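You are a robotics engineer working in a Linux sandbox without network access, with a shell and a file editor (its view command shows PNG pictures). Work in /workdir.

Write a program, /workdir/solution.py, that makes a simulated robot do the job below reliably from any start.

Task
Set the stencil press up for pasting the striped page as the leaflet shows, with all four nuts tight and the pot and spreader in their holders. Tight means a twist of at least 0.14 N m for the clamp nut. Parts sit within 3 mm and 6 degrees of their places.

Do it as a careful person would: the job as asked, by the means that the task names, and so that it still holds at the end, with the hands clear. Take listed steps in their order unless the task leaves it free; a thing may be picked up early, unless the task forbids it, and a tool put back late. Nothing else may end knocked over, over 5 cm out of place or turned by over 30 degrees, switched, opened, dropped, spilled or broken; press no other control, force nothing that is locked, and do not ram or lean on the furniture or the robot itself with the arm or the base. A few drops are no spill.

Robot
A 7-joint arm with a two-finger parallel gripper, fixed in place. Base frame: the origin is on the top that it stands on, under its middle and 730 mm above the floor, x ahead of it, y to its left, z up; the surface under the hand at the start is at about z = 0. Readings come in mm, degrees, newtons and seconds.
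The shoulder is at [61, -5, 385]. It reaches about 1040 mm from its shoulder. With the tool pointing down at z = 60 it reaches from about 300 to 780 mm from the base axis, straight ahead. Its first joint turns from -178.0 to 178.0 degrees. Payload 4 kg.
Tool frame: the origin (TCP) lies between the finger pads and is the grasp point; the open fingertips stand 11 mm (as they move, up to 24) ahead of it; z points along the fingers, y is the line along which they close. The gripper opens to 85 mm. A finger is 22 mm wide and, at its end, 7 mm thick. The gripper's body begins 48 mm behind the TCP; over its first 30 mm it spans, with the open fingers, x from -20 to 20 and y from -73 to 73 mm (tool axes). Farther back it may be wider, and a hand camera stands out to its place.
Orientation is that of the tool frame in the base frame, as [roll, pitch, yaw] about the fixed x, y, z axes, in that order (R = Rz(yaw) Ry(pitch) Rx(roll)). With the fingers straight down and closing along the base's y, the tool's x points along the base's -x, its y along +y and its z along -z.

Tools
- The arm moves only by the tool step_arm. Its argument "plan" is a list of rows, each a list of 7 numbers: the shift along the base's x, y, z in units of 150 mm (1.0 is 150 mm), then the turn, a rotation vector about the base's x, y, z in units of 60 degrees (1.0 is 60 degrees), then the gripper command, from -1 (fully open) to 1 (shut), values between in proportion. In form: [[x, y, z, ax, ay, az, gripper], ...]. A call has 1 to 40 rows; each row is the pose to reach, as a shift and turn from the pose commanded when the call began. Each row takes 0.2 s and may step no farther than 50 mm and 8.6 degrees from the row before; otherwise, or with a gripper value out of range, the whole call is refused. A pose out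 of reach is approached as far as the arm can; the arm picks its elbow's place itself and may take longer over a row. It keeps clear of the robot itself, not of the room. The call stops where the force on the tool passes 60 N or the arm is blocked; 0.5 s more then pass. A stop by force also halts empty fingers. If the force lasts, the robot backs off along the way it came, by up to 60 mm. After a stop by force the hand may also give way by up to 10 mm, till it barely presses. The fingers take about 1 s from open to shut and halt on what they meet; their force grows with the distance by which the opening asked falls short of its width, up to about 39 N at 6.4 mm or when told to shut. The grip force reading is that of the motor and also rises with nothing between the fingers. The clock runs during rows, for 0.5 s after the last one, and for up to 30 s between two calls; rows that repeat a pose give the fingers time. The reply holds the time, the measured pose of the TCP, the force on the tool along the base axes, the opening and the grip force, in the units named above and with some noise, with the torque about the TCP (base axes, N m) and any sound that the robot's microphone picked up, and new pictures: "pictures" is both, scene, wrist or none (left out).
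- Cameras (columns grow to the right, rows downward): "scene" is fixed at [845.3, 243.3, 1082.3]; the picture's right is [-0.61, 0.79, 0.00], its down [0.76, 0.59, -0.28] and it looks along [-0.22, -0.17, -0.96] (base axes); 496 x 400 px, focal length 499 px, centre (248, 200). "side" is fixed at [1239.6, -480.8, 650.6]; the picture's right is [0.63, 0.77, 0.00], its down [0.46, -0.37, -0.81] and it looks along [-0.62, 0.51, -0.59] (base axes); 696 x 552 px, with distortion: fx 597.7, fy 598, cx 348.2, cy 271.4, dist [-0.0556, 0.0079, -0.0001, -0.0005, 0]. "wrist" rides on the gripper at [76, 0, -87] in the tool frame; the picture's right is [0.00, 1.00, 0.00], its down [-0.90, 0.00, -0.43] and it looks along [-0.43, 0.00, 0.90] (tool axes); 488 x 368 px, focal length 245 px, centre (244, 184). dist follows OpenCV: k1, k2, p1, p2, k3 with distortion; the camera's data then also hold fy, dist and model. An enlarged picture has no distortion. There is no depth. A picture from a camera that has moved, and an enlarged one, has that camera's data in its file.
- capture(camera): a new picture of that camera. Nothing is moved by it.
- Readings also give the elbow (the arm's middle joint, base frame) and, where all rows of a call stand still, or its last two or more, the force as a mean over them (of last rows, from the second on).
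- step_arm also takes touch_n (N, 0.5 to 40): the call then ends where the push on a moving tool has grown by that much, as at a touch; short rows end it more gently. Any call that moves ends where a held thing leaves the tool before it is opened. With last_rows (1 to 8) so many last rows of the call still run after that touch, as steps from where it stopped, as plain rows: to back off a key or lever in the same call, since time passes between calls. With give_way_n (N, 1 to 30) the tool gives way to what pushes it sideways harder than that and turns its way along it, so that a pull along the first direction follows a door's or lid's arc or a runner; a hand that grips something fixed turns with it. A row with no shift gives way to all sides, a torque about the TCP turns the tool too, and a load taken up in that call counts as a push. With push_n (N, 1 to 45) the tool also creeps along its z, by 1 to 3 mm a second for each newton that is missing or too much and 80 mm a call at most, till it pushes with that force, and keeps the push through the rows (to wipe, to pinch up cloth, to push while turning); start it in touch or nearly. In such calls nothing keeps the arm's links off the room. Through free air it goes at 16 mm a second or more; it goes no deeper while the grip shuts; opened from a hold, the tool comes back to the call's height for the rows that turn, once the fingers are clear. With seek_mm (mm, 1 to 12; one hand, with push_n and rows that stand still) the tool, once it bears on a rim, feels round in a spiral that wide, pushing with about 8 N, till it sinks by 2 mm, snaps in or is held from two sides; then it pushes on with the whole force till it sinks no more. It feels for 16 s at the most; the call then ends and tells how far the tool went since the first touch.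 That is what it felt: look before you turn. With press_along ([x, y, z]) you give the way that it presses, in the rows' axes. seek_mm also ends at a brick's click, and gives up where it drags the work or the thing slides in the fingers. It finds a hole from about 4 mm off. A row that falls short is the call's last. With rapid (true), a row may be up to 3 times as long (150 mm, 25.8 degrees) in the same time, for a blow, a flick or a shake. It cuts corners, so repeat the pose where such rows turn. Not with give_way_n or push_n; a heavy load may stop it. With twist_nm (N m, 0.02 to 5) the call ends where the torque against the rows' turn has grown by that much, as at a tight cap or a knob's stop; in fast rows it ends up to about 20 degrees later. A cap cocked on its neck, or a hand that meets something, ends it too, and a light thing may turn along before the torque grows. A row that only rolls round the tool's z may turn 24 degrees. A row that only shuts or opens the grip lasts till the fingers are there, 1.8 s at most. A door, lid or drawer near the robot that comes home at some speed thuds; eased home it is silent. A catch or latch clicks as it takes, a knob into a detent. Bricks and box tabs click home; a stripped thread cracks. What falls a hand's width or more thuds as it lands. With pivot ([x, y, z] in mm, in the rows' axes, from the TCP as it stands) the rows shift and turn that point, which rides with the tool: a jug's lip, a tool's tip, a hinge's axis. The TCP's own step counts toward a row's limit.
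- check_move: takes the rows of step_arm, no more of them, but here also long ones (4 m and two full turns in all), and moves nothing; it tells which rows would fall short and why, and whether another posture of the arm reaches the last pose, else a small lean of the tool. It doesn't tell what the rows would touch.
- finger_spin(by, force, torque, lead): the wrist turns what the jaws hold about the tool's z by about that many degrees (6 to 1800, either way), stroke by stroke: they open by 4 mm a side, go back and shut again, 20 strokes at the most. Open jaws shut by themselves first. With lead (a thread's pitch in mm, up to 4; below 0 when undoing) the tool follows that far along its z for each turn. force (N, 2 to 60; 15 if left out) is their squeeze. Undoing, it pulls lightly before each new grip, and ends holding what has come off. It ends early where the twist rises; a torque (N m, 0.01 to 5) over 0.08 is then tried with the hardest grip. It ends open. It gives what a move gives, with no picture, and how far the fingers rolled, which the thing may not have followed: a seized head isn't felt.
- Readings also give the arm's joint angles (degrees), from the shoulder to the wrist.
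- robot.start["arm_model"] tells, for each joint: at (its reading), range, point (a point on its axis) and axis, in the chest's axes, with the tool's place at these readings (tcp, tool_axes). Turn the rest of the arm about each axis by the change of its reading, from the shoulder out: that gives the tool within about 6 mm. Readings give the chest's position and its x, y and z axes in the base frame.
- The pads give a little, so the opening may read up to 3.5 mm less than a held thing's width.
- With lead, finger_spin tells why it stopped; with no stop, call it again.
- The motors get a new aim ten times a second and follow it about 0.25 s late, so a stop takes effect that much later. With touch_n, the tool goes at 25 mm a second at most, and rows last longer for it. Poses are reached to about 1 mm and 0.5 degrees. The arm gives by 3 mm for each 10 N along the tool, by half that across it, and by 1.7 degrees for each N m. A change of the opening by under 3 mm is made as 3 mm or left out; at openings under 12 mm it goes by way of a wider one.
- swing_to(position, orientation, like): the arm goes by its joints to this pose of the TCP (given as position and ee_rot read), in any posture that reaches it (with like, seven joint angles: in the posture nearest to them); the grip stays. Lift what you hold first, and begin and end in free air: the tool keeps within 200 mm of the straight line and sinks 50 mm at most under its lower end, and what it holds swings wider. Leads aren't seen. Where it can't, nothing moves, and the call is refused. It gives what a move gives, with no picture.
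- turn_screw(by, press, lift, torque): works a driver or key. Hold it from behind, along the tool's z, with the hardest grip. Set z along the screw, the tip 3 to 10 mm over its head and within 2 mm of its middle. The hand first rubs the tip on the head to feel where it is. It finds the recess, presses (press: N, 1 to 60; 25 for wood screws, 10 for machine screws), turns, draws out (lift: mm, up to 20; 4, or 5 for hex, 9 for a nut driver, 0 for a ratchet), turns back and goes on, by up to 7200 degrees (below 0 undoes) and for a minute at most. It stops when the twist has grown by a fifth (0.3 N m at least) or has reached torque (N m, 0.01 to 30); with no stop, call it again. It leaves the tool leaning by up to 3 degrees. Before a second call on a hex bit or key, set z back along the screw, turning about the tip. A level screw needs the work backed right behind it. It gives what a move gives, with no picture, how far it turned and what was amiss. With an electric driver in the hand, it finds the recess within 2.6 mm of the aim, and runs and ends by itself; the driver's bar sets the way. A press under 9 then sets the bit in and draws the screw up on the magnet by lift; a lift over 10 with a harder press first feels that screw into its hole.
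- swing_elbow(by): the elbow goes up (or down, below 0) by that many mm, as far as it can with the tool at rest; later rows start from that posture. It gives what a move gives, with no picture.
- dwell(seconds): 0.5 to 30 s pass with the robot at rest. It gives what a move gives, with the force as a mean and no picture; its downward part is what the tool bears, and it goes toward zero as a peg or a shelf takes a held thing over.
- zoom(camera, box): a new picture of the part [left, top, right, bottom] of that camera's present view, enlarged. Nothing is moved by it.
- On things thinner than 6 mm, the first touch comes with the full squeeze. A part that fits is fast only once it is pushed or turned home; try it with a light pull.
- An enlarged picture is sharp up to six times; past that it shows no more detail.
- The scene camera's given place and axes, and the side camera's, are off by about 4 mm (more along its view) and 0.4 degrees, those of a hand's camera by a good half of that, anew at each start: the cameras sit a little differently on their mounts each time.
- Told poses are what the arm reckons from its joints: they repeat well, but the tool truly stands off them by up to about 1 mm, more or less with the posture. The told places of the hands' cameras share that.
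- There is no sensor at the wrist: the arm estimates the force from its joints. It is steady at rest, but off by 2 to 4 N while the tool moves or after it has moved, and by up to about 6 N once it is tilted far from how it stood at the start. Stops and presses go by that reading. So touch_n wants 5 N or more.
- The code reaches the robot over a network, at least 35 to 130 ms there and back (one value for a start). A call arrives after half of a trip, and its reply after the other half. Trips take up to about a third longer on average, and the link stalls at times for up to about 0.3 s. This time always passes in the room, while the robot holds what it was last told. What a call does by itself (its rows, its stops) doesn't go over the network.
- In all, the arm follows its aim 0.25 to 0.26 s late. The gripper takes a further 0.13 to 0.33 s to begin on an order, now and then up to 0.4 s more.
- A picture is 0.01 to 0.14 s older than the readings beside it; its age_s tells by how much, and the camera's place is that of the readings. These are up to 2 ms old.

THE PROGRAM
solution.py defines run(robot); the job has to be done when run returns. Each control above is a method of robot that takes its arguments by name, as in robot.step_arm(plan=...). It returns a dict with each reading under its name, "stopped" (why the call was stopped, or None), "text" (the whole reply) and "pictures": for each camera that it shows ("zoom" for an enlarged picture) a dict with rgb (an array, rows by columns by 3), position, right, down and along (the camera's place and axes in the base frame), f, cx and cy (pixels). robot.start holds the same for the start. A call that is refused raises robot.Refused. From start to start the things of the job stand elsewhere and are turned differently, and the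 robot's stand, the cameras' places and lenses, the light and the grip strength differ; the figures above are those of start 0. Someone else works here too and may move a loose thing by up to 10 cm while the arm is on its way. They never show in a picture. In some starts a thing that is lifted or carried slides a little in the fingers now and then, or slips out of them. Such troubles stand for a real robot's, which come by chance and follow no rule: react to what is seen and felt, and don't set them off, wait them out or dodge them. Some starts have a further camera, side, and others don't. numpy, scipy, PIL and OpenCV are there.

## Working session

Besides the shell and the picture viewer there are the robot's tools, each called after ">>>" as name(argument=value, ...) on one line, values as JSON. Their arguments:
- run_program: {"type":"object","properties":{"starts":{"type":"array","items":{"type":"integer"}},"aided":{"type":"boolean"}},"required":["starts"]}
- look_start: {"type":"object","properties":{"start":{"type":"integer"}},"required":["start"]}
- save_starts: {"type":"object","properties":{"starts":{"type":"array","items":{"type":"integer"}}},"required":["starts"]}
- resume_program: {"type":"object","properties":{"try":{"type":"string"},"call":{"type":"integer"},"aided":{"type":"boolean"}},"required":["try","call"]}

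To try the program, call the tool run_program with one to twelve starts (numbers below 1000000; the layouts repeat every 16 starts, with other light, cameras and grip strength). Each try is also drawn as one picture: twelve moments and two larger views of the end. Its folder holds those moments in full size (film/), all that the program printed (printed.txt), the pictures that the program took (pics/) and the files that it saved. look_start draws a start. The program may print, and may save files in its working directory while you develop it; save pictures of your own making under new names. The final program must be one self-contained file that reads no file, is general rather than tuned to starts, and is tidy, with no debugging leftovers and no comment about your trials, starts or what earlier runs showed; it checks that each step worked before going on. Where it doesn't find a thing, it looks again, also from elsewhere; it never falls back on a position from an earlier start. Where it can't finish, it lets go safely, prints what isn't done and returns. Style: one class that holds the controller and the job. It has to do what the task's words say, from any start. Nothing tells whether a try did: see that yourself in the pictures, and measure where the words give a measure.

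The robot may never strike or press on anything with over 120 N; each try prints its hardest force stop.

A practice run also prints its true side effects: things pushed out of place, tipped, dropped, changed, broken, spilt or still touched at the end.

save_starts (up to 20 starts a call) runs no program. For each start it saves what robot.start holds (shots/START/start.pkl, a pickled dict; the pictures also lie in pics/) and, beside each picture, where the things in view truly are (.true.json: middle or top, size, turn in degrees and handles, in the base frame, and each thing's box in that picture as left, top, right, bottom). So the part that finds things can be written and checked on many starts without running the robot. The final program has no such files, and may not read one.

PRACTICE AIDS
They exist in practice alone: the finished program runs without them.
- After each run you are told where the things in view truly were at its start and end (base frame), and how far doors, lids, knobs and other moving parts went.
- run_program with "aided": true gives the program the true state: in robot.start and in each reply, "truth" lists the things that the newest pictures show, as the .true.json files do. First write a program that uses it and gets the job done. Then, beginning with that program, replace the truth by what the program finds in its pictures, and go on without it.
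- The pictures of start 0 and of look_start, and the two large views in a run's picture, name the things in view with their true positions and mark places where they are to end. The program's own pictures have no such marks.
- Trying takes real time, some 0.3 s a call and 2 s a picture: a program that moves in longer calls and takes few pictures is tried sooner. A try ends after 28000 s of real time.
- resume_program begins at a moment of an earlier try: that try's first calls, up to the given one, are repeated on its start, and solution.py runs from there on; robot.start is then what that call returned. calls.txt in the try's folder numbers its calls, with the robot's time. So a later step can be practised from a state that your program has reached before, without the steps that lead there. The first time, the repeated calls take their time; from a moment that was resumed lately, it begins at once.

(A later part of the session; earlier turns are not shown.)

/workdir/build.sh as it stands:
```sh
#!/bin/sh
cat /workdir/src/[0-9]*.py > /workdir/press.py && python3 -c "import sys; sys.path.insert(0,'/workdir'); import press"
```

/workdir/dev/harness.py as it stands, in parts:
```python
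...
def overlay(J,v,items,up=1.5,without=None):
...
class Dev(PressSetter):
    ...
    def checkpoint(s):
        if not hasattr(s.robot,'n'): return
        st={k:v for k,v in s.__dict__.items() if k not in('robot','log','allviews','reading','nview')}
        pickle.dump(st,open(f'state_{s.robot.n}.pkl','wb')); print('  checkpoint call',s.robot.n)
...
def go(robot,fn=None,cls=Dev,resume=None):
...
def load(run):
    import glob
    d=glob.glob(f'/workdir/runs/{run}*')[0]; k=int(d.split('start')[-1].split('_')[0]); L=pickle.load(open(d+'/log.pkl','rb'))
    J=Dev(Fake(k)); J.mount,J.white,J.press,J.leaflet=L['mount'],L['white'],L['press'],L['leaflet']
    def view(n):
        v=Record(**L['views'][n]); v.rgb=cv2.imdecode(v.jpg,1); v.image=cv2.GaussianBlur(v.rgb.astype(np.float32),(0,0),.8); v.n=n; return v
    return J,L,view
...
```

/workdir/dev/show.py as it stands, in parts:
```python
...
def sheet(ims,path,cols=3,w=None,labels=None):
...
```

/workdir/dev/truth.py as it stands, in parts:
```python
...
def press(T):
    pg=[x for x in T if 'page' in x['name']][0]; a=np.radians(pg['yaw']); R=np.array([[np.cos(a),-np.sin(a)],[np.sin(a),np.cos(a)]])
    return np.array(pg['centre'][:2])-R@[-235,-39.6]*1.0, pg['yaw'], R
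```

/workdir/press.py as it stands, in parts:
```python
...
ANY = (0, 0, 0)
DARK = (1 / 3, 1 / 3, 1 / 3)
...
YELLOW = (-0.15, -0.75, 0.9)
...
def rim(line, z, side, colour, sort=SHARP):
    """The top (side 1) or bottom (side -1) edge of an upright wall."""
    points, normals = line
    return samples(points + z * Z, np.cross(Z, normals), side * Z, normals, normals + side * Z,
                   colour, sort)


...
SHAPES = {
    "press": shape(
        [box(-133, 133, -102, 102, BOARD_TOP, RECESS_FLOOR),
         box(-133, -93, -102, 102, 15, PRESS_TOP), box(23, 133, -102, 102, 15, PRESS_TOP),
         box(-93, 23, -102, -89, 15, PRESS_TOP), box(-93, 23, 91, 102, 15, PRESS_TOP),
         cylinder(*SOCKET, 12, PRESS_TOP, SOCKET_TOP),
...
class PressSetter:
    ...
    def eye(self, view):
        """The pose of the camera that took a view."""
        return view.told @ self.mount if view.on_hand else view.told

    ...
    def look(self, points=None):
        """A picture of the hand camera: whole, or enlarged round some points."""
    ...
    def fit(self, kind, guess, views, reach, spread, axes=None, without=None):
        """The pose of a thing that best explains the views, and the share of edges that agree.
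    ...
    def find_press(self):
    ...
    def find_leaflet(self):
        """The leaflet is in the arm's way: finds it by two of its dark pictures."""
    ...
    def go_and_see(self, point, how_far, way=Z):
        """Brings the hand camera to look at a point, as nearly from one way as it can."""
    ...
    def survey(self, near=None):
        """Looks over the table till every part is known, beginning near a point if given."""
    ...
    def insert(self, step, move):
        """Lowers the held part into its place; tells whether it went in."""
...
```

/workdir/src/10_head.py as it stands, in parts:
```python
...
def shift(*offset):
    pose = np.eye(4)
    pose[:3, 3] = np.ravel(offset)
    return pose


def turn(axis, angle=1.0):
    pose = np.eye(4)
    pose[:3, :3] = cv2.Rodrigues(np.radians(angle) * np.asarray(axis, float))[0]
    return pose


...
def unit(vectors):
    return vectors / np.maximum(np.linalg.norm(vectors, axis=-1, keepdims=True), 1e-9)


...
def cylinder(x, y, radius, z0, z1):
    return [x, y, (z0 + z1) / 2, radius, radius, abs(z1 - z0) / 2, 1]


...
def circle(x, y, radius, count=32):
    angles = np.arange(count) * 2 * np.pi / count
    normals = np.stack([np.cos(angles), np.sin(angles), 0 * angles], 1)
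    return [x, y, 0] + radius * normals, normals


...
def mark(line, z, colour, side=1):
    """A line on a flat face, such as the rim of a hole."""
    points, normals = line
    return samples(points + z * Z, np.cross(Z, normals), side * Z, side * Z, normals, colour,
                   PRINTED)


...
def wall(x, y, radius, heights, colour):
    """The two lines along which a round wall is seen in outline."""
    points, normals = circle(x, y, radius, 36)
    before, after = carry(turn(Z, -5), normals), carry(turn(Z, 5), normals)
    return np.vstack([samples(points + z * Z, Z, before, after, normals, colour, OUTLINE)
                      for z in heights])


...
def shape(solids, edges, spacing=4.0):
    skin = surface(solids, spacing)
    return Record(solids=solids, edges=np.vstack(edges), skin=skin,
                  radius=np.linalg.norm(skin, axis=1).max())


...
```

```bash
cd /workdir; cat src/60_job*; cat dev/harness.py; cat dev/ed.py
```

```text
    # ------------------------------------------------------------ picking and placing

    def raised(self, tool, opening, part=None):
        """The pose above a tool pose in which fingers and load are clear of the loose parts."""
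        points = hand_skin(round(opening))[0]
        if part is not None:
            points = np.vstack([points, carry(part.in_hand, SHAPES[part.kind].skin)])
        return moved(tool, max(SAFE_HEIGHT - carry(tool, points)[:, 2].min(), 24) * Z)

    def rise(self):
        """Lifts the hand straight up into free air."""
        return self.glide(self.raised(self.commanded, self.opening, self.held), 14)

    def withdraw(self):
        """Draws the open fingers off a part, and lifts the hand."""
        backed = self.commanded @ shift(0, 0, -BACK)
        self.follow(self.between(self.commanded, backed, 5)
                    + self.between(backed, self.raised(backed, self.opening), 14))

    def nudge(self, target, within):
        """Takes out most of what the arm stands off a position; its joints stick a little."""
        for _ in range(3):
            offset = target[:3, 3] - self.tool[:3, 3]
            if np.linalg.norm(offset[:2]) < within and abs(offset[2]) < 1:
                break
            self.glide(moved(self.commanded, 0.7 * offset))
            self.commanded = target.copy()

    def approach(self, part, step):
        """Brings the open hand over a part, planning anew on a closer look; gives the move."""
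        move = None
        for _ in range(5):
            earlier = move
            move = self.plan(part, step)
            if move is None:
                return None
            self.dev_move(part, move)  # DEV
            self.grip_command = 1 - 2 * move.opening / 85
            if not self.travel(self.raised(move.start @ shift(0, 0, -BACK), move.opening)):
                return None
            if earlier is not None and np.abs(difference(earlier.start, move.start)).max() < 17:
                return move
            if not self.measure(part):
                self.search_again(part)
                return None
        return move

    def search_again(self, part):
        self.forget(part)
        self.survey(part.pose[:3, 3])

    def pick(self, part, move):
        """Takes a part as planned and lifts it; tells whether the hand holds it."""
        before = part.pose
        if self.glide(move.start @ shift(0, 0, -BACK), 5, touch_n=9) or not self.measure(part, 4):
            self.rise()
            return False
        target = part.pose @ inverse(before) @ move.start
        offset, spin = difference(move.start, target)
        if np.linalg.norm(offset) > 4 or np.linalg.norm(spin) > 7:
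            self.rise()
            return False
        target = moved(move.start, offset, spin if part.kind not in ROUND else (0, 0, 0))
        self.nudge(target @ shift(0, 0, -BACK), 1.0)
        if self.glide(target, 2.5, touch_n=8):
            if self.tool[2, 3] > target[2, 3] + 3:
                self.withdraw()
                return False
            self.glide(moved(self.commanded, 1.2 * Z))
        self.set_opening(0)
        self.dev_say("gripped")  # DEV
        if not -5 < self.opening - move.width < 2.5:
            self.set_opening(move.opening)
            self.withdraw()
            return False
        self.held = part
        part.in_hand = move.in_hand.copy()
        part.in_hand[[0, 2], 3] += (inverse(self.tool) @ target)[[0, 2], 3]
        part.width = self.opening
        self.glide(moved(self.commanded, 6 * Z), 3)
        self.rise()
        return self.holding()

    def holding(self):
        """Whether the part is still between the fingers; looks for it if it is not."""
        if self.opening > self.held.width - 3:
            return True
        part, self.held = self.held, None
        print(f"The {part.kind} slipped out of the fingers.")
        part.pose = self.tool @ part.in_hand
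        self.rise()
        self.forget(part)
        self.survey([*part.pose[:2, 3], BOARD_TOP])
        return False

    def views_of(self, kind, pose, place):
        """Pictures of a part, and of the press round its place."""
        skin = carry(pose, SHAPES[kind].skin * 1.1)
        around = carry(place, 70 * np.vstack([np.eye(3)[:2], -np.eye(3)[:2]]))
        views = [self.look(np.vstack([skin, around]))]
        if SHAPES[kind].radius < 20:
            views.append(self.look(np.vstack([skin, carry(place, SHAPES[kind].skin)])))
        return views

    def press_here(self, views):
        """The pose of the press as the arm reckons it in its present posture."""
        pose, score = self.fit("press", self.press, views, 2, (1, 1, 0.3, 0.1, 0.1, 0.2))
        self.dev_seen("press", pose, score, views[0])  # DEV
        return pose if score > 0.3 else self.press

    def measure_held(self, views):
        """Measures how the part sits in the fingers; tells whether it was made out."""
        part, tool = self.held, views[0].tool
        expected = tool @ part.in_hand
        pose, score = self.fit(part.kind, expected, views, 3, (0.5, 0.3, 0.5, 0.6, 1.5, 0.6), tool, part)
        offset, spin = difference(expected, pose)
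        if score < 0.65 or np.linalg.norm(offset) > 1.5 or np.linalg.norm(spin) > 3:
            score -= 0.05
            pad = shift(0, 0, fingertip(part.width) - 4)
            for slide, swing in ((0, 0), (6, 0), (0, 15), (0, -15), (0, 32), (0, -32)):
                guess = moved(tool @ pad @ turn(Y, swing) @ inverse(pad) @ part.in_hand, -slide * Z)
                found = self.fit(part.kind, guess, views, 8, (1.5, 0.3, 3, 0.6, 6, 0.6), tool, part)
                if found[1] > score:
                    pose, score = found
                if score > 0.75:
                    break
        self.dev_seen(part.kind, pose, score, views[-1], True)  # DEV
        if score > 0.4:
            part.in_hand = inverse(tool) @ pose
        return score > 0.4

    @staticmethod
    def nearest(kind, place, pose):
        """Of the poses in which a part is at a place, the one that is least turned from a pose."""
        ways = [place @ way for way in SYMMETRIES[kind]]
        best = max(ways, key=lambda way: np.trace(way[:3, :3].T @ pose[:3, :3]))
        if kind in ROUND:
            best[:3, :3] = aimed(pose, 2, best[:3, 2])[:3, :3]
        return best

    def line_up(self, place, height, on_press):
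        """Holds the part that far above its place; gives the tool's pose for the place itself."""
        part = self.held
        views = self.views_of(part.kind, self.tool @ part.in_hand, place)
        if on_press:
            place = self.press_here(views) @ inverse(self.press) @ place
        if not self.measure_held(views):
            return None
        end = self.nearest(part.kind, place, self.tool @ part.in_hand) @ inverse(part.in_hand)
        if angle_between(end[:3, 2], self.tool[:3, 2]) > 25 or not np.isfinite(self.strain(end)):
            return None
        self.commanded = self.tool.copy()
        level = moved(end, (self.tool[2, 3] - end[2, 3]) * Z)
        if not self.follow(self.between(self.tool, level, 5) + self.between(level, moved(end, height * Z), 5),
                           touch_n=9):
            self.nudge(moved(end, height * Z), 0.5 if height < 12 + 0 * on_press else 0.8)
        return end

    def let_go(self, opening):
        part, self.held = self.held, None
        part.pose = self.tool @ part.in_hand
        self.set_opening(opening)
        self.withdraw()

    def put_down(self, move):
        """Sets the held part down on the board."""
        part = self.held
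        self.travel(self.raised(move.end, move.width, part))
        if not self.holding():
            return
        end = self.line_up(move.target, 6, False)
        end = move.end if end is None else end
        self.glide(moved(end, -1.5 * Z), 1.2, touch_n=6)
        self.dev_say("put down")  # DEV
        if self.holding():
            self.let_go(move.opening)
            if not self.measure(part):
                self.search_again(part)

    def insert(self, step, move):
        """Lowers the held part into its place; tells whether it went in."""
        part, place = self.held, self.press @ step.place
        self.travel(self.raised(moved(move.end, (step.entry - 8) * Z), move.width, part))
        for attempt in range(5):
            for height in (step.entry + 4, step.entry + 1.5)[attempt > 0:]:
                if not self.holding():
                    return False
                end = self.line_up(place, height, True)
                if end is None:
                    return False
            self.dev_say("lined up", end)  # DEV
            self.glide(moved(end, -2 * Z), 1.2, touch_n=7)
            self.dev_say("lowered", end)  # DEV
            for _ in range(2):
                if part.kind == "pin" and self.tool[2, 3] - end[2, 3] > 2.5:
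                    self.follow([self.commanded] * 2, push_n=8, seek_mm=2.5, press_along=[0, 0, -1])
                    print(self.reading["text"][:700])  # DEV
                    self.commanded = self.tool.copy()
                    self.dev_say("sought", end)  # DEV
            if self.tool[2, 3] - end[2, 3] < 2.5 or part.kind == "nut":
                return self.holding()
            self.glide(moved(end, (step.entry + 3) * Z), 4)
        return False

    def seated(self, step, part):
        """Whether the hand camera shows a part at its place."""
        place = self.press @ step.place
        guess = self.nearest(part.kind, place, part.pose)
        before, part.pose = part.pose, guess
        views = self.views_of(part.kind, guess, place)
        press = self.press_here(views)
        guess = press @ inverse(self.press) @ guess
        pose, score = self.fit(part.kind, guess, views, 3, (2, 2, 0.2, 1, 1, 2), without=part)
        self.dev_seen(part.kind, pose, score, views[-1])  # DEV
        offset, spin = difference(guess, pose)
        good = score > LEAST_SCORE and np.linalg.norm(offset) < 2.4 and np.linalg.norm(spin) < 4.5
        print("seated", good, offset, spin, score)  # DEV
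        part.pose = self.press @ inverse(press) @ pose if good else before
        return good

    # ------------------------------------------------------------ the job

    def screw_down(self, part, move):
        for _ in range(6):
            self.note(self.robot.finger_spin(by=1800, force=15, torque=0.2, lead=1))
            self.commanded = self.tool.copy()
            print(self.reading["text"][:900])  # DEV
            self.dev_say("spun")  # DEV
            if self.reading["stopped"]:
                break

    def do(self, step):
        for _ in range(14):
            if not self.loose(step.kind):
                self.survey()
            if not self.loose(step.kind):
                raise Stuck(f"no {step.kind} was found")
            part = min(self.loose(step.kind), key=lambda one: distance(one.pose, self.tool))
            move = self.approach(part, step)
            if move is None or not self.pick(part, move):
                continue
            if move.staging:
                self.put_down(move)
                continue
            if not self.insert(step, move):
                if self.held is not None:
                    raise Stuck(f"the {step.kind} did not go in")
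                continue
            if step.kind == "nut":
                self.screw_down(part, move)
            self.let_go(move.opening)
            if self.seated(step, part):
                step.part = part
                return
            if not self.measure(part):
                self.search_again(part)
        raise Stuck(f"the {step.kind} could not be placed")

    def run(self):
        self.find_press()
        self.find_leaflet()
        self.survey()
        for step in self.steps:
            self.do(step)
import sys; sys.path.insert(0,'/workdir'); sys.path.insert(0,'/workdir/dev')
import pickle, traceback, time, os, numpy as np, cv2
import press as P
from press import *
np.set_printoptions(precision=2,suppress=True,linewidth=170)
def overlay(J,v,items,up=1.5,without=None):
    im=cv2.resize(np.clip(v.rgb,0,255).astype(np.uint8),None,fx=up,fy=up,interpolation=cv2.INTER_CUBIC)
    for kind,pose in items:
        if pose is None: continue
        e=J.visible_edges(kind,pose,v,posed(STAND,np.eye(4)))
        if len(e)<5: continue
        m=J.match_edges(e,pose,v,.5); ok=m.weight*(np.abs(J.misses(m,pose))<1+.25*m.scale)
        for p,o in zip(J.project(v,carry(pose,e[:,:3])),ok):
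            cv2.circle(im,tuple(int(x) for x in np.round(((p+.5)*up-.5)*8)),9,(0,255,0) if o>.5 else (0,0,255),-1,cv2.LINE_AA,3)
    return im
def rel(J,Q):
    if Q is None: return 'None'
    L=inverse(J.press)@Q; return f"{L[:3,3]} z{L[:3,2]} yaw {np.degrees(np.arctan2(L[1,0],L[0,0])):.1f}"
class Dev(PressSetter):
    log=None
    def __init__(s,robot):
        s.log=[]; s.nview=0; s.allviews=[]; super().__init__(robot)
    def view_of(s,pic,on_hand=True):
        v=super().view_of(pic,on_hand); v.rgb=pic['rgb']; v.n=s.nview; s.nview+=1
        s.allviews.append(dict(jpg=cv2.imencode('.jpg',pic['rgb'],[1,96,cv2.IMWRITE_JPEG_SAMPLING_FACTOR,cv2.IMWRITE_JPEG_SAMPLING_FACTOR_444])[1],told=v.told,tool=v.tool,on_hand=v.on_hand,opening=v.opening,focal=v.focal,centre=v.centre,
            parts=[(p.kind,p.pose.copy(),p is s.held) for p in getattr(s,'parts',[])]))
        return v
    def dev_seen(s,kind,pose,score,view,held=False):
        ex=''
        if held and pose is not None:
            o,w=difference(s.held.in_hand,inverse(view.tool)@pose); ex=f' inhand d {o} {w}'
        if kind=='press':
            o,w=difference(np.eye(4),inverse(s.press)@pose); print(f'  [{view.n}] press {score:.2f} d {o} {w}')
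        else: print(f'  [{view.n}] {kind} {score:.2f} {rel(s,pose)}{ex}')
        s.log.append((view.n,kind,pose,score,held))
    def dev_move(s,part,m):
        t=lambda T: f"tilt {angle_between(T[:3,2],-Z):.0f} post {s.posture(T).round(0)}"
        print(f'MOVE {part.kind} t={s.reading["clock"]} cost {m.cost:.1f} stage {m.staging} {rel(s,m.target) if m.staging else ""} from {t(m.start)} to {t(m.end)} grip {m.in_hand[:3,3]}')
    def dev_say(s,tag,end=None):
        r=s.reading; ex='' if end is None else f' off {s.tool[:3,3]-end[:3,3]}'
        print(f'  {tag} t={r["clock"]} F {r["wrist_force"]} T {r["ft_torque"]} op {r["opening"]} gf {r["gripper_force"]} {(r["stopped"] or "")[:40]}{ex}')
    def follow(s,poses,**o):
        st=super().follow(poses,**o)
        if st: print('  STOP',st[:48],s.reading['wrist_force'],rel(s,s.tool) if s.press is not None else '')
        return st
    def calibrate(s,views):
        r=super().calibrate(views); print('calibrate',r,difference(np.eye(4),s.mount),s.press[:3,3],len(views)); return r
    def straighten_elbow(s):
        print('  STRAIGHTEN',s.reading['joint angles']); super().straighten_elbow()
    def do(s,step):
        print(f'== {step.kind} {step.place[:2,3]} t={s.reading["clock"]}'); s.checkpoint(); super().do(step)
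    def checkpoint(s):
        if not hasattr(s.robot,'n'): return
        st={k:v for k,v in s.__dict__.items() if k not in('robot','log','allviews','reading','nview')}
        pickle.dump(st,open(f'state_{s.robot.n}.pkl','wb')); print('  checkpoint call',s.robot.n)
    def dump(s):
        pickle.dump(dict(views=s.allviews,log=s.log,mount=s.mount,white=s.white,press=s.press,leaflet=s.leaflet,parts=[(p.kind,p.pose) for p in s.parts]),open('log.pkl','wb'))
class Count:
    def __init__(s,robot,n=0): s.r=robot; s.n=n; s.start=robot.start; s.Refused=robot.Refused
    def __getattr__(s,k):
        f=getattr(s.r,k)
        def g(**a): s.n+=1; return f(**a)
        return g
def go(robot,fn=None,cls=Dev,resume=None):
    t=time.time(); out=sys.stdout; sys.stdout=open('log.txt','w',buffering=1)
    if resume:
        import glob
        d=glob.glob(f'/workdir/runs/{resume[0]}*')[0]; F=Fake(int(d.split('start')[-1].split('_')[0])); J=cls(F)
        J.__dict__.update(pickle.load(open(f'{d}/state_{resume[1]}.pkl','rb'))); J.robot=Count(robot,resume[1]); J.robot.start=F.start
        J.note(J.robot.dwell(seconds=.5))
    else: J=cls(Count(robot))
    try: (fn or cls.run)(J)
    except Exception as e: traceback.print_exc(file=sys.stdout); print('EXC',repr(e),file=out)
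    J.dump(); sys.stdout=out; print('END t',J.reading['clock'],'real',round(time.time()-t),'views',J.nview,'done',sum(s.part is not None for s in J.steps))
class Fake:
    Refused=Exception
    def __init__(s,k): s.start=pickle.load(open(f'/workdir/shots/{k%16}/start.pkl','rb'))
def load(run):
    import glob
    d=glob.glob(f'/workdir/runs/{run}*')[0]; k=int(d.split('start')[-1].split('_')[0]); L=pickle.load(open(d+'/log.pkl','rb'))
    J=Dev(Fake(k)); J.mount,J.white,J.press,J.leaflet=L['mount'],L['white'],L['press'],L['leaflet']
    def view(n):
        v=Record(**L['views'][n]); v.rgb=cv2.imdecode(v.jpg,1); v.image=cv2.GaussianBlur(v.rgb.astype(np.float32),(0,0),.8); v.n=n; return v
    return J,L,view
if __name__=='__main__':
    from show import sheet
    J,L,view=load(sys.argv[1]); idx=[]
    for a in sys.argv[2].split(','):
        idx+=list(range(int(a.split('-')[0]),min(int(a.split('-')[-1])+1,len(L['views']))))
    cols=int(sys.argv[3]) if len(sys.argv)>3 else 4; w=int(sys.argv[4]) if len(sys.argv)>4 else 488
    ims=[];lab=[]
    for n in idx:
        it=[e for e in L['log'] if e[0]==n]
        ims.append(overlay(J,view(n),[] if len(sys.argv)>5 else [(e[1],e[2]) for e in it],max(1,w/488))); lab.append(f'{n} '+' '.join(f'{e[1]} {e[3]:.2f}' for e in it))
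    sheet(ims,'/workdir/tmp/v.png',cols,w,lab)
def P(p):
    import glob
    return p if p.startswith('/') else glob.glob(f'/workdir/src/{p}*.py')[0]
def sub(p,a,b,n=1):
    p=P(p); s=open(p).read(); assert a in s,(p,a); open(p,'w').write(s.replace(a,b) if n==0 else s.replace(a,b,n))
def cut(p,a,b,new):
    p=P(p); s=open(p).read(); i=s.index(a); j=s.index(b,i) if b else len(s); open(p,'w').write(s[:i]+new+s[j:])
```

```bash
cd /workdir; cat dev/truth.py | head -40; cat dev/show.py; ls runs; ls shots/8 shots/8/pics; python3 - <<'E'
import json,glob
for k in (8,11,10,4):
    f=glob.glob(f'/workdir/shots/{k}/pics/*scene*.true.json')[0]
    d=json.load(open(f))
    for t in (d if isinstance(d,list) else d.get('things',d)):
        if 'nut' in json.dumps(t): print(k,t)
E
```

```text
import json, numpy as np
def things(s):
    T={}
    for c in ('scene','side','wrist'):
        try: t=json.load(open(f'/workdir/shots/{s}/pics/000_{c}.true.json'))['things']
        except Exception: continue
        for x in t: T[(x['name'],tuple(x['centre']))]=x
    return list(T.values())
def press(T):
    pg=[x for x in T if 'page' in x['name']][0]; a=np.radians(pg['yaw']); R=np.array([[np.cos(a),-np.sin(a)],[np.sin(a),np.cos(a)]])
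    return np.array(pg['centre'][:2])-R@[-235,-39.6]*1.0, pg['yaw'], R
import pickle, sys, numpy as np
from PIL import Image, ImageDraw
def sheet(ims,path,cols=3,w=None,labels=None):
    w=w or ims[0].shape[1]; h=int(w*368/488)
    rows=(len(ims)+cols-1)//cols
    W=Image.new('RGB',(cols*w,rows*h))
    for i,im in enumerate(ims):
        I=Image.fromarray(np.ascontiguousarray(im)).resize((w,h),Image.LANCZOS)
        if labels: ImageDraw.Draw(I).text((3,3),str(labels[i]),fill=(255,255,0),stroke_width=1,stroke_fill=(0,0,0))
        W.paste(I,((i%cols)*w,(i//cols)*h))
    W.save(path)
if __name__=='__main__':
    S=pickle.load(open(sys.argv[1],'rb'))
    idx=[int(x) for x in sys.argv[2].split(',')] if len(sys.argv)>2 and sys.argv[2]!='all' else range(len(S))
    cols=int(sys.argv[3]) if len(sys.argv)>3 else 3
    w=int(sys.argv[4]) if len(sys.argv)>4 else 488
    sheet([S[i]['rgb'] for i in idx],'/workdir/tmp/v.png',cols,w,[f"{i} {S[i].get('tag')}" for i in idx])
002_start0
003_start5
004_start0
005_start0
006_start2
007_start2
008_start2
009_start2
010_start2
011_start4
012_start4
shots/8:
pics
start.pkl

shots/8/pics:
000_scene.json
000_scene.png
000_scene.true.json
000_side.json
000_side.png
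000_side.true.json
000_wrist.json
000_wrist.png
000_wrist.true.json
8 {'name': 'clamp nut', 'centre': [848.0, -109.0, 14.0], 'size': [22.0, 22.0, 12.0], 'yaw': 151.0, 'tilt': 0, 'foot_top_z': [8.0, 20.0], 'box': [129, 170, 138, 179]}
8 {'name': 'clamp nut', 'centre': [752.0, -299.0, 6.0], 'size': [22.0, 22.0, 12.0], 'yaw': -47.0, 'tilt': 0, 'foot_top_z': [0.0, 12.0], 'box': [148, 102, 156, 111]}
8 {'name': 'clamp nut', 'centre': [634.0, -362.0, 6.0], 'size': [22.0, 22.0, 12.0], 'yaw': 152.0, 'tilt': 0, 'foot_top_z': [0.0, 12.0], 'box': [183, 73, 191, 81]}
8 {'name': 'clamp nut', 'centre': [513.0, -254.0, 6.0], 'size': [22.0, 22.0, 12.0], 'yaw': 61.0, 'tilt': 180, 'foot_top_z': [0.0, 12.0], 'box': [234, 95, 242, 103]}
11 {'name': 'clamp nut', 'centre': [288.0, -44.0, 10.0], 'size': [22.0, 22.0, 12.0], 'yaw': -1.0, 'tilt': 90, 'foot_top_z': [-4.0, 25.0], 'box': [85, 352, 103, 369]}
11 {'name': 'clamp nut', 'centre': [436.0, -7.0, 14.0], 'size': [22.0, 22.0, 12.0], 'yaw': -120.0, 'tilt': 0, 'foot_top_z': [8.0, 20.0], 'box': [199, 341, 215, 357]}
11 {'name': 'clamp nut', 'centre': [212.0, 211.0, 14.0], 'size': [22.0, 22.0, 12.0], 'yaw': 114.0, 'tilt': 0, 'foot_top_z': [8.0, 20.0], 'box': [103, 249, 116, 260]}
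11 {'name': 'clamp nut', 'centre': [540.0, 96.0, 6.0], 'size': [22.0, 22.0, 12.0], 'yaw': 2.0, 'tilt': 0, 'foot_top_z': [0.0, 12.0], 'box': [279, 306, 294, 319]}
10 {'name': 'clamp nut', 'centre': [486.0, -39.0, 9.0], 'size': [22.0, 22.0, 12.0], 'yaw': 150.0, 'tilt': 40, 'foot_top_z': [-5.0, 23.0], 'box': [98, 228, 106, 237]}
10 {'name': 'clamp nut', 'centre': [561.0, -44.0, 6.0], 'size': [22.0, 22.0, 12.0], 'yaw': -145.0, 'tilt': 0, 'foot_top_z': [0.0, 12.0], 'box': [104, 255, 114, 264]}
10 {'name': 'clamp nut', 'centre': [425.0, 29.0, 14.0], 'size': [22.0, 22.0, 12.0], 'yaw': 10.0, 'tilt': 0, 'foot_top_z': [8.0, 20.0], 'box': [116, 198, 125, 207]}
10 {'name': 'clamp nut', 'centre': [615.0, 33.0, 14.0], 'size': [22.0, 22.0, 12.0], 'yaw': -33.0, 'tilt': 0, 'foot_top_z': [8.0, 20.0], 'box': [139, 263, 148, 273]}
4 {'name': 'clamp nut', 'centre': [779.0, -319.0, 14.0], 'size': [22.0, 22.0, 12.0], 'yaw': 76.0, 'tilt': 0, 'foot_top_z': [8.0, 20.0], 'box': [76, 255, 86, 265]}
4 {'name': 'clamp nut', 'centre': [760.0, -261.0, 14.0], 'size': [22.0, 22.0, 12.0], 'yaw': -150.0, 'tilt': 0, 'foot_top_z': [8.0, 20.0], 'box': [100, 250, 110, 259]}
4 {'name': 'clamp nut', 'centre': [672.0, -319.0, 14.0], 'size': [22.0, 22.0, 12.0], 'yaw': 127.0, 'tilt': 0, 'foot_top_z': [8.0, 20.0], 'box': [85, 215, 95, 224]}
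4 {'name': 'clamp nut', 'centre': [499.0, -165.0, 14.0], 'size': [22.0, 22.0, 12.0], 'yaw': 127.0, 'tilt': 0, 'foot_top_z': [8.0, 20.0], 'box': [155, 159, 164, 167]}
```

View /workdir/start0/pics/000_side.png

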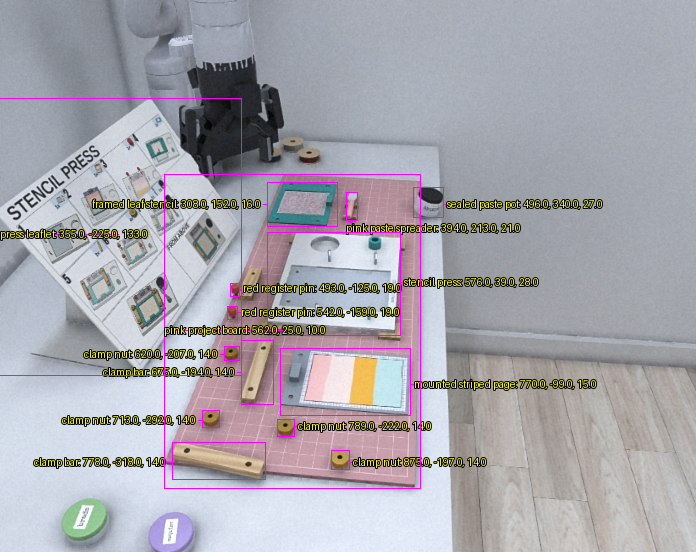

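```bash
cd /workdir; cat > solution.py <<'E'
import sys; sys.path.insert(0,'/workdir/dev')
from harness import *
def fn(J):
    J.find_press(); J.find_leaflet(); J.survey(); J.checkpoint()
    for pt in ([513,-254,6],[634,-362,6]):
        pt=np.array(pt,float)
        for way in ([0,0,1],[0,-0.8,1],[0.2,-1.6,1],[-1,-1,1],[1,0,.8]):
            if J.go_and_see(pt,200,J.press[:3,:3]@unit(np.array(way,float))):
                v=J.look(pt+17*np.vstack([np.eye(3),-np.eye(3)])); print('view',v.n,pt,way,J.eye(v)[:3,3]-pt)
def run(robot): go(robot,fn)
E
./build.sh
```

```text
(no output)
```

>>> run_program(starts=[8])

```text
start 8: the program ran to its end; ended at 77 s after 80 calls; force stops 0; side effects: none; picture: runs/013_start8/film.png
truly, at the start (base frame, mm): mounted striped page middle [699.0, -99.0, 15.0], turned 135.0 degrees; framed leaf stencil middle [237.0, 152.0, 16.0], turned 135.0 degrees; red register pin middle [315.0, -9.0, 19.0], turned 121.0 degrees; clamp bar middle [683.0, -246.0, 14.0], turned -39.0 degrees; red register pin middle [527.0, -182.0, 19.0], turned 0.0 degrees; clamp bar middle [564.0, -291.0, 13.0], turned 129.0 degrees; sealed paste pot middle [433.0, 292.0, 30.0], turned 90.0 degrees; pink paste spreader middle [323.0, 213.0, 21.0], turned -135.0 degrees; clamp nut middle [848.0, -109.0, 14.0], turned 151.0 degrees; clamp nut middle [752.0, -299.0, 6.0], turned -47.0 degrees; clamp nut middle [634.0, -362.0, 6.0], turned 152.0 degrees; clamp nut middle [513.0, -254.0, 6.0], turned 61.0 degrees; press leaflet middle [271.0, -218.0, 133.0], turned 132.0 degrees; pink project board middle [491.0, 25.0, 10.0], turned 135.0 degrees; stencil press middle [506.0, 39.0, 28.0], turned 135.0 degrees; shut purple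 tin middle [764.0, -410.0, 11.0], turned 147.0 degrees
truly, at the end (base frame, mm): mounted striped page middle [699.0, -99.0, 15.0], turned 135.0 degrees; framed leaf stencil middle [237.0, 152.0, 16.0], turned 135.0 degrees; red register pin middle [315.0, -9.0, 19.0], turned 121.0 degrees; clamp bar middle [683.0, -246.0, 14.0], turned -39.0 degrees; red register pin middle [527.0, -182.0, 19.0], turned 0.0 degrees; clamp bar middle [564.0, -291.0, 13.0], turned 129.0 degrees; sealed paste pot middle [433.0, 292.0, 30.0], turned 90.0 degrees; pink paste spreader middle [323.0, 213.0, 21.0], turned -135.0 degrees; clamp nut middle [848.0, -109.0, 14.0], turned 151.0 degrees; clamp nut middle [752.0, -299.0, 6.0], turned -47.0 degrees; clamp nut middle [634.0, -362.0, 6.0], turned 152.0 degrees; clamp nut middle [513.0, -254.0, 6.0], turned 61.0 degrees; shut green tin middle [685.0, -482.0, 11.0], turned 140.0 degrees; shut purple tin middle [764.0, -410.0, 11.0], turned 147.0 degrees; shut orange tin middle [767.0, -495.0, 11.0], turned 115.0 degrees; press leaflet middle [271.0, -218.0, 133.0], turned 132.0 degrees
END t 76.7 real 55 views 60 done 0
```

```bash
cd /workdir; cat runs/013_start8/log.txt; python3 dev/harness.py 013 50-59 4 400 raw
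```

```text
calibrate 0.9789823008849557 (array([ 0.39, -1.56,  0.29]), array([-0.19,  0.17,  0.02])) [505.37  38.08  -0.  ] 4
leaflet 0.7879489499863571 0.23026277
    sight stencil 0.73 [269. 109.]
  [7] stencil 0.92 [270.07 109.54   8.  ] z[ 0. -0.  1.] yaw -0.0
    sight bar 0.57 [492. 167.]
    sight bar 0.38 [492.  99.]
  [8] bar 0.00 None
    sight pin 0.53 [101. 169.]
  [9] pin 0.85 [101.15 168.32  22.77] z[ 0. -0.  1.] yaw -3.8
    sight pot 0.96 [ 230. -128.]
    sight pot 0.72 [ -19. -185.]
    sight pot 0.69 [287. 307.]
    sight pot 0.68 [ 47. 268.]
    sight pot 0.67 [  71. -104.]
    sight pot 0.65 [407. 190.]
    sight pot 0.65 [140. 199.]
    sight pot 0.64 [479. 283.]
  [10] pot 0.92 [ 229.77 -128.78   29.98] z[ 0. -0.  1.] yaw 8.2
    sight spreader 1.04 [239.    5.5]
    sight spreader 0.98 [140.  -36.5]
    sight spreader 0.97 [140.  37.]
    sight spreader 0.96 [ 21.5 106. ]
    sight spreader 0.96 [ 71.  107.5]
    sight spreader 0.94 [150.5 172. ]
    sight spreader 0.92 [-26.5 130. ]
    sight spreader 0.91 [143.  73.]
  [11] spreader 0.91 [239.39   5.27  18.39] z[1.   0.   0.08] yaw 90.4
    sight page 0.79 [-229.  -41.]
    sight page 0.71 [-235.  -35.]
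    sight page 0.50 [-235.  -89.]
    sight page 0.50 [-235.  -29.]
  [13] page 0.45 [-231.59  -39.93    8.01] z[ 0. -0.  1.] yaw -2.6
  [14] page 0.97 [-234.62  -38.96    8.01] z[ 0. -0.  1.] yaw -0.0
    sight bar 0.93 [-326.   77.]
    sight bar 0.68 [-16. 153.]
    sight bar 0.47 [-280.  141.]
    sight bar 0.44 [-302.  137.]
    sight bar 0.39 [-332.  145.]
    sight bar 0.36 [-320.    9.]
  [15] bar 0.76 [-326.6    75.92   13.77] z[ 0. -0.  1.] yaw 6.0
  [16] bar 0.47 [-279.67  145.2    14.01] z[ 0.02 -0.05  1.  ] yaw 173.6
  [17] bar 0.02 [-302.45  136.78   13.78] z[ 0. -0.  1.] yaw 134.2
  [18] bar 0.09 [-333.12  133.98   13.29] z[0.07 0.06 1.  ] yaw 6.1
  [19] bar 0.13 [-319.64    8.74   13.76] z[ 0. -0.  1.] yaw 6.0
    sight nut 0.83 [-202.  -61.]
    sight nut 0.83 [-268.  -61.]
    sight nut 0.68 [-242.  -61.]
    sight nut 0.66 [-372.  189.]
    sight nut 0.65 [-346. -137.]
    sight nut 0.58 [-214.  197.]
    sight nut 0.44 [-222.  -69.]
  [20] nut 0.40 [-196.19  -65.43   21.75] z[ 1.   -0.04 -0.  ] yaw -93.9
  [21] nut 0.41 [-274.72  -64.96   21.75] z[ 1.    0.01 -0.  ] yaw -91.5
  [22] nut 0.29 [-240.97  -68.96   22.88] z[ 0.01  0.97 -0.25] yaw -90.2
  [23] nut 0.80 [-373.56  193.06    6.03] z[ 0. -0.  1.] yaw 0.4
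  [24] nut 0.76 [-346.56 -136.83   14.  ] z[ 0. -0.  1.] yaw 179.0
  [25] nut 0.62 [-212.49  199.52    8.99] z[-0.07 -0.29  0.96] yaw -177.1
  [26] nut 0.21 [-221.54  -69.12   23.06] z[ 0.01  0.97 -0.26] yaw -89.5
    sight pin 0.59 [-170.5  142. ]
  [27] pin 0.87 [-170.54  140.96   22.77] z[ 0. -0.  1.] yaw 3.2
    sight bar 0.68 [-264.  189.]
    sight bar 0.66 [-36. 155.]
    sight bar 0.37 [-258.  257.]
    sight bar 0.35 [-50. 137.]
  [29] bar 0.34 [-266.83  193.98    5.62] z[-0.16  0.06  0.99] yaw 170.4
  [30] bar 0.40 [-37.1  147.46  24.74] z[-0.02 -0.09  1.  ] yaw 89.5
  [31] bar 0.10 [-53.15 137.92  13.77] z[ 0. -0.  1.] yaw 115.6
    sight nut 0.83 [-260.  -61.]
    sight nut 0.83 [-200.  -61.]
    sight nut 0.73 [-206.  195.]
    sight nut 0.68 [-238.  -61.]
    sight nut 0.26 [-220.  -73.]
  [32] nut 0.40 [-263.74  -55.99   22.98] z[ 0.76 -0.   -0.64] yaw 180.0
  [33] nut 0.40 [-187.08  -55.52   23.15] z[-0.87  0.    0.5 ] yaw -179.8
  [34] nut 0.09 [-236.76  -56.38   16.75] z[ 0. -0.  1.] yaw -0.1
  [35] nut 0.18 [-216.28  -69.4    21.75] z[0.01 1.   0.  ] yaw 0.2
    sight bar 0.97 [-276.  189.]
    sight bar 0.93 [-326.   77.]
    sight bar 0.40 [-302.  129.]
    sight bar 0.39 [-334.  145.]
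    sight bar 0.38 [-320.    9.]
    sight bar 0.38 [-282.  121.]
    sight bar 0.37 [-270.  257.]
  [37] bar 0.05 [-297.7   133.17   13.78] z[ 0. -0.  1.] yaw 135.6
  [38] bar 0.16 [-335.62  154.38   17.04] z[0.12 0.13 0.98] yaw 5.4
  [39] bar 0.15 [-320.16    7.45   13.76] z[ 0. -0.  1.] yaw -173.9
  [40] bar 0.23 [-282.36  117.89   13.47] z[0.03 0.22 0.98] yaw 175.2
    sight nut 0.82 [-348. -137.]
    sight nut 0.81 [-270.  -61.]
    sight nut 0.81 [-202.  -61.]
    sight nut 0.79 [-214.  195.]
    sight nut 0.73 [-372.  189.]
    sight nut 0.64 [-248.  -61.]
    sight nut 0.64 [-224.  -61.]
    sight nut 0.40 [-410.   63.]
  [41] nut 0.43 [-276.9   -65.83   21.75] z[ 1. -0. -0.] yaw -90.7
  [42] nut 0.40 [-198.1   -66.01   23.03] z[ 0.95 -0.    0.32] yaw 0.4
  [43] nut 0.08 [-249.29  -65.12   21.75] z[ 1.   -0.02 -0.  ] yaw 93.2
  [44] nut 0.18 [-224.67  -68.85   21.75] z[-0.01  1.    0.  ] yaw 12.8
  [45] nut 0.80 [-413.09   64.85    6.02] z[ 0. -0.  1.] yaw -1.6
    sight bar 0.95 [-274.  185.]
    sight bar 0.66 [-34. 151.]
    sight bar 0.42 [-48. 169.]
    sight bar 0.37 [-20. 133.]
    sight bar 0.36 [-270.  253.]
    sight bar 0.36 [-278.  117.]
  [47] bar 0.14 [-279.44  111.13   13.77] z[ 0. -0.  1.] yaw -2.5
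    sight bar 0.98 [-274.  191.]
    sight bar 0.78 [-326.   81.]
    sight bar 0.41 [-302.  127.]
    sight bar 0.39 [-278.  123.]
    sight bar 0.38 [-96. 131.]
    sight bar 0.37 [-268.  259.]
    sight bar 0.35 [-302.  157.]
  [49] bar 0.94 [-274.72  193.42    9.91] z[0.02 0.1  1.  ] yaw 174.3
  checkpoint call 60
view 50 [ 513. -254.    6.] [0, 0, 1] [  0.34  -1.45 199.21]
view 51 [ 513. -254.    6.] [0, -0.8, 1] [ 89.3   87.91 154.79]
view 52 [ 513. -254.    6.] [0.2, -1.6, 1] [ 80.32 112.57 144.47]
view 53 [ 513. -254.    6.] [-1, -1, 1] [129.01   0.15 152.59]
view 54 [ 513. -254.    6.] [1, 0, 0.8] [-64.63 117.87 147.56]
view 55 [ 634. -362.    6.] [0, 0, 1] [  1.76  -1.19 199.32]
view 56 [ 634. -362.    6.] [0, -0.8, 1] [ 89.7   88.8  155.09]
view 57 [ 634. -362.    6.] [0.2, -1.6, 1] [ 81.02 111.97 144.17]
view 58 [ 634. -362.    6.] [-1, -1, 1] [ 84.7   -0.79 181.29]
view 59 [ 634. -362.    6.] [1, 0, 0.8] [-110.12  111.02  123.22]
```

View /workdir/tmp/v.png

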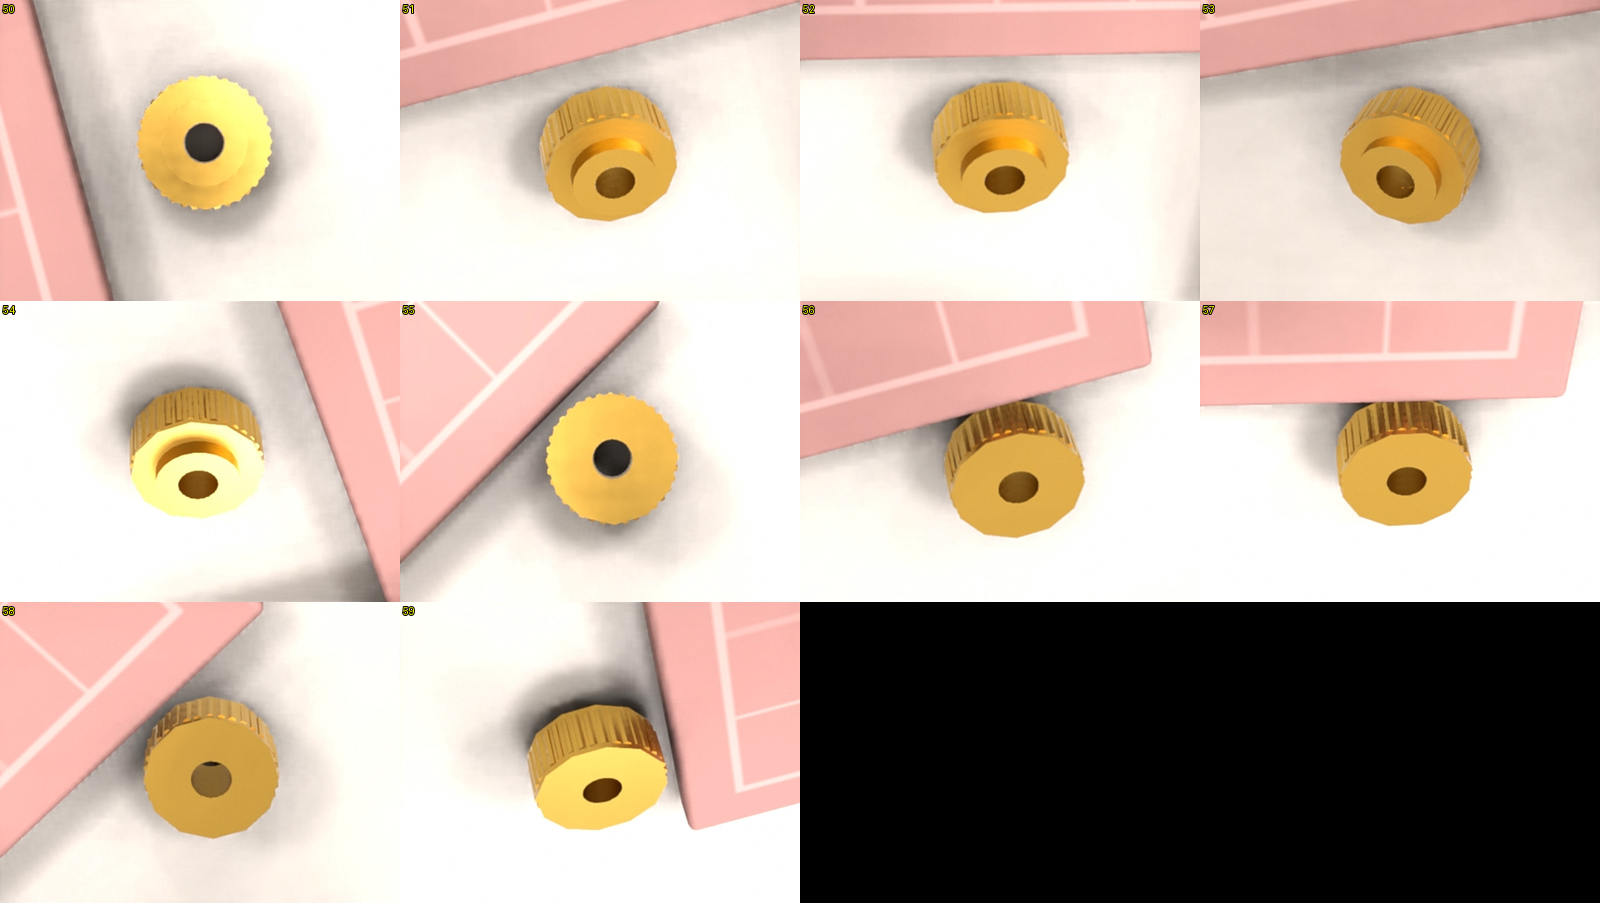

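```bash
cd /workdir; cat > tmp/t4.py <<'E'
import sys; sys.path.insert(0,'/workdir/dev')
from harness import *
from show import sheet
from scipy.optimize import least_squares
J,L,view=load('013')
def model(rt=10.8,rw=10.9,zl=-3,rb=7,rh=3.28,rl=10.8):
    return shape([cylinder(0,0,11,zl,6),cylinder(0,0,rb,-6,zl)],
      [rim(circle(0,0,rt,48),6,1,YELLOW),rim(circle(0,0,rl,48),zl,-1,YELLOW),
       rim(circle(0,0,rb,32),-6,-1,ANY),
       *(mark(circle(0,0,rh,20),6*s,DARK,s) for s in (1,-1)),
       wall(0,0,rw,np.linspace(zl+1,5,7),YELLOW)])
up=[view(n) for n in range(55,60)]; dn=[view(n) for n in range(50,55)]
def ev(p,show=False):
    P.SHAPES['nut']=model(**p); out=[]; ims=[]
    for vs,g in ((up,shift(634,-362,6)),(dn,shift(513,-254,6)@turn(X,180))):
        pose,_=J.fit('nut',g,vs,3,(3,3,1,.01,.01,.01))
        for v in vs:
            q,s=J.fit('nut',pose,[v],1.5,(2,2,2,.01,.01,.01)); out.append((s,J.swell,q[2,3]))
            ims.append(overlay(J,v,[('nut',q)],1))
    if show: sheet(ims,'/workdir/tmp/v.png',5,320)
    return np.array(out)
base=dict(rt=10.8,rw=10.9,zl=-3,rb=7,rh=3.28,rl=10.8)
print(ev(base,True).T)
for k,vals in dict(zl=(-2.5,-3.5,-4),rb=(6,6.5,7.5),rt=(10.6,11),rw=(10.7,11.1),rh=(3.1,3.4)).items():
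    for x in vals:
        r=ev({**base,k:x}); print(k,x,r[:5].mean(0),r[5:].mean(0))
r=ev(base); print(r[:5].mean(0),r[5:].mean(0))
E
python3 tmp/t4.py
```

```text
[[ 0.87  0.91  0.87  0.92  0.9   0.7   0.77  0.79  0.78  0.81]
 [ 0.06 -0.01 -0.03 -0.    0.03  0.06 -0.01 -0.   -0.01  0.01]
 [ 6.18  6.65  6.13  6.54  6.13  6.18  6.18  6.34  6.13  5.79]]
zl -2.5 [0.9  0.03 6.58] [0.78 0.09 6.49]
zl -3.5 [ 0.89 -0.01  6.  ] [ 0.72 -0.    6.07]
zl -4 [ 0.84 -0.01  6.15] [0.61 0.05 6.25]
rb 6 [0.9  0.   6.31] [0.68 0.   6.24]
rb 6.5 [0.9  0.   6.32] [0.69 0.01 6.22]
rb 7.5 [0.9  0.01 6.33] [ 0.76 -0.01  6.31]
rt 10.6 [0.89 0.09 6.9 ] [0.77 0.01 6.68]
rt 11 [ 0.88 -0.07  5.76] [0.77 0.01 5.69]
rw 10.7 [ 0.84 -0.01  6.19] [0.71 0.01 6.01]
rw 11.1 [ 0.89 -0.01  6.23] [0.77 0.01 6.14]
rh 3.1 [ 0.9  -0.01  6.62] [ 0.77 -0.01  6.63]
rh 3.4 [0.88 0.03 5.82] [0.77 0.01 5.96]
[0.89 0.01 6.33] [0.77 0.01 6.13]
```

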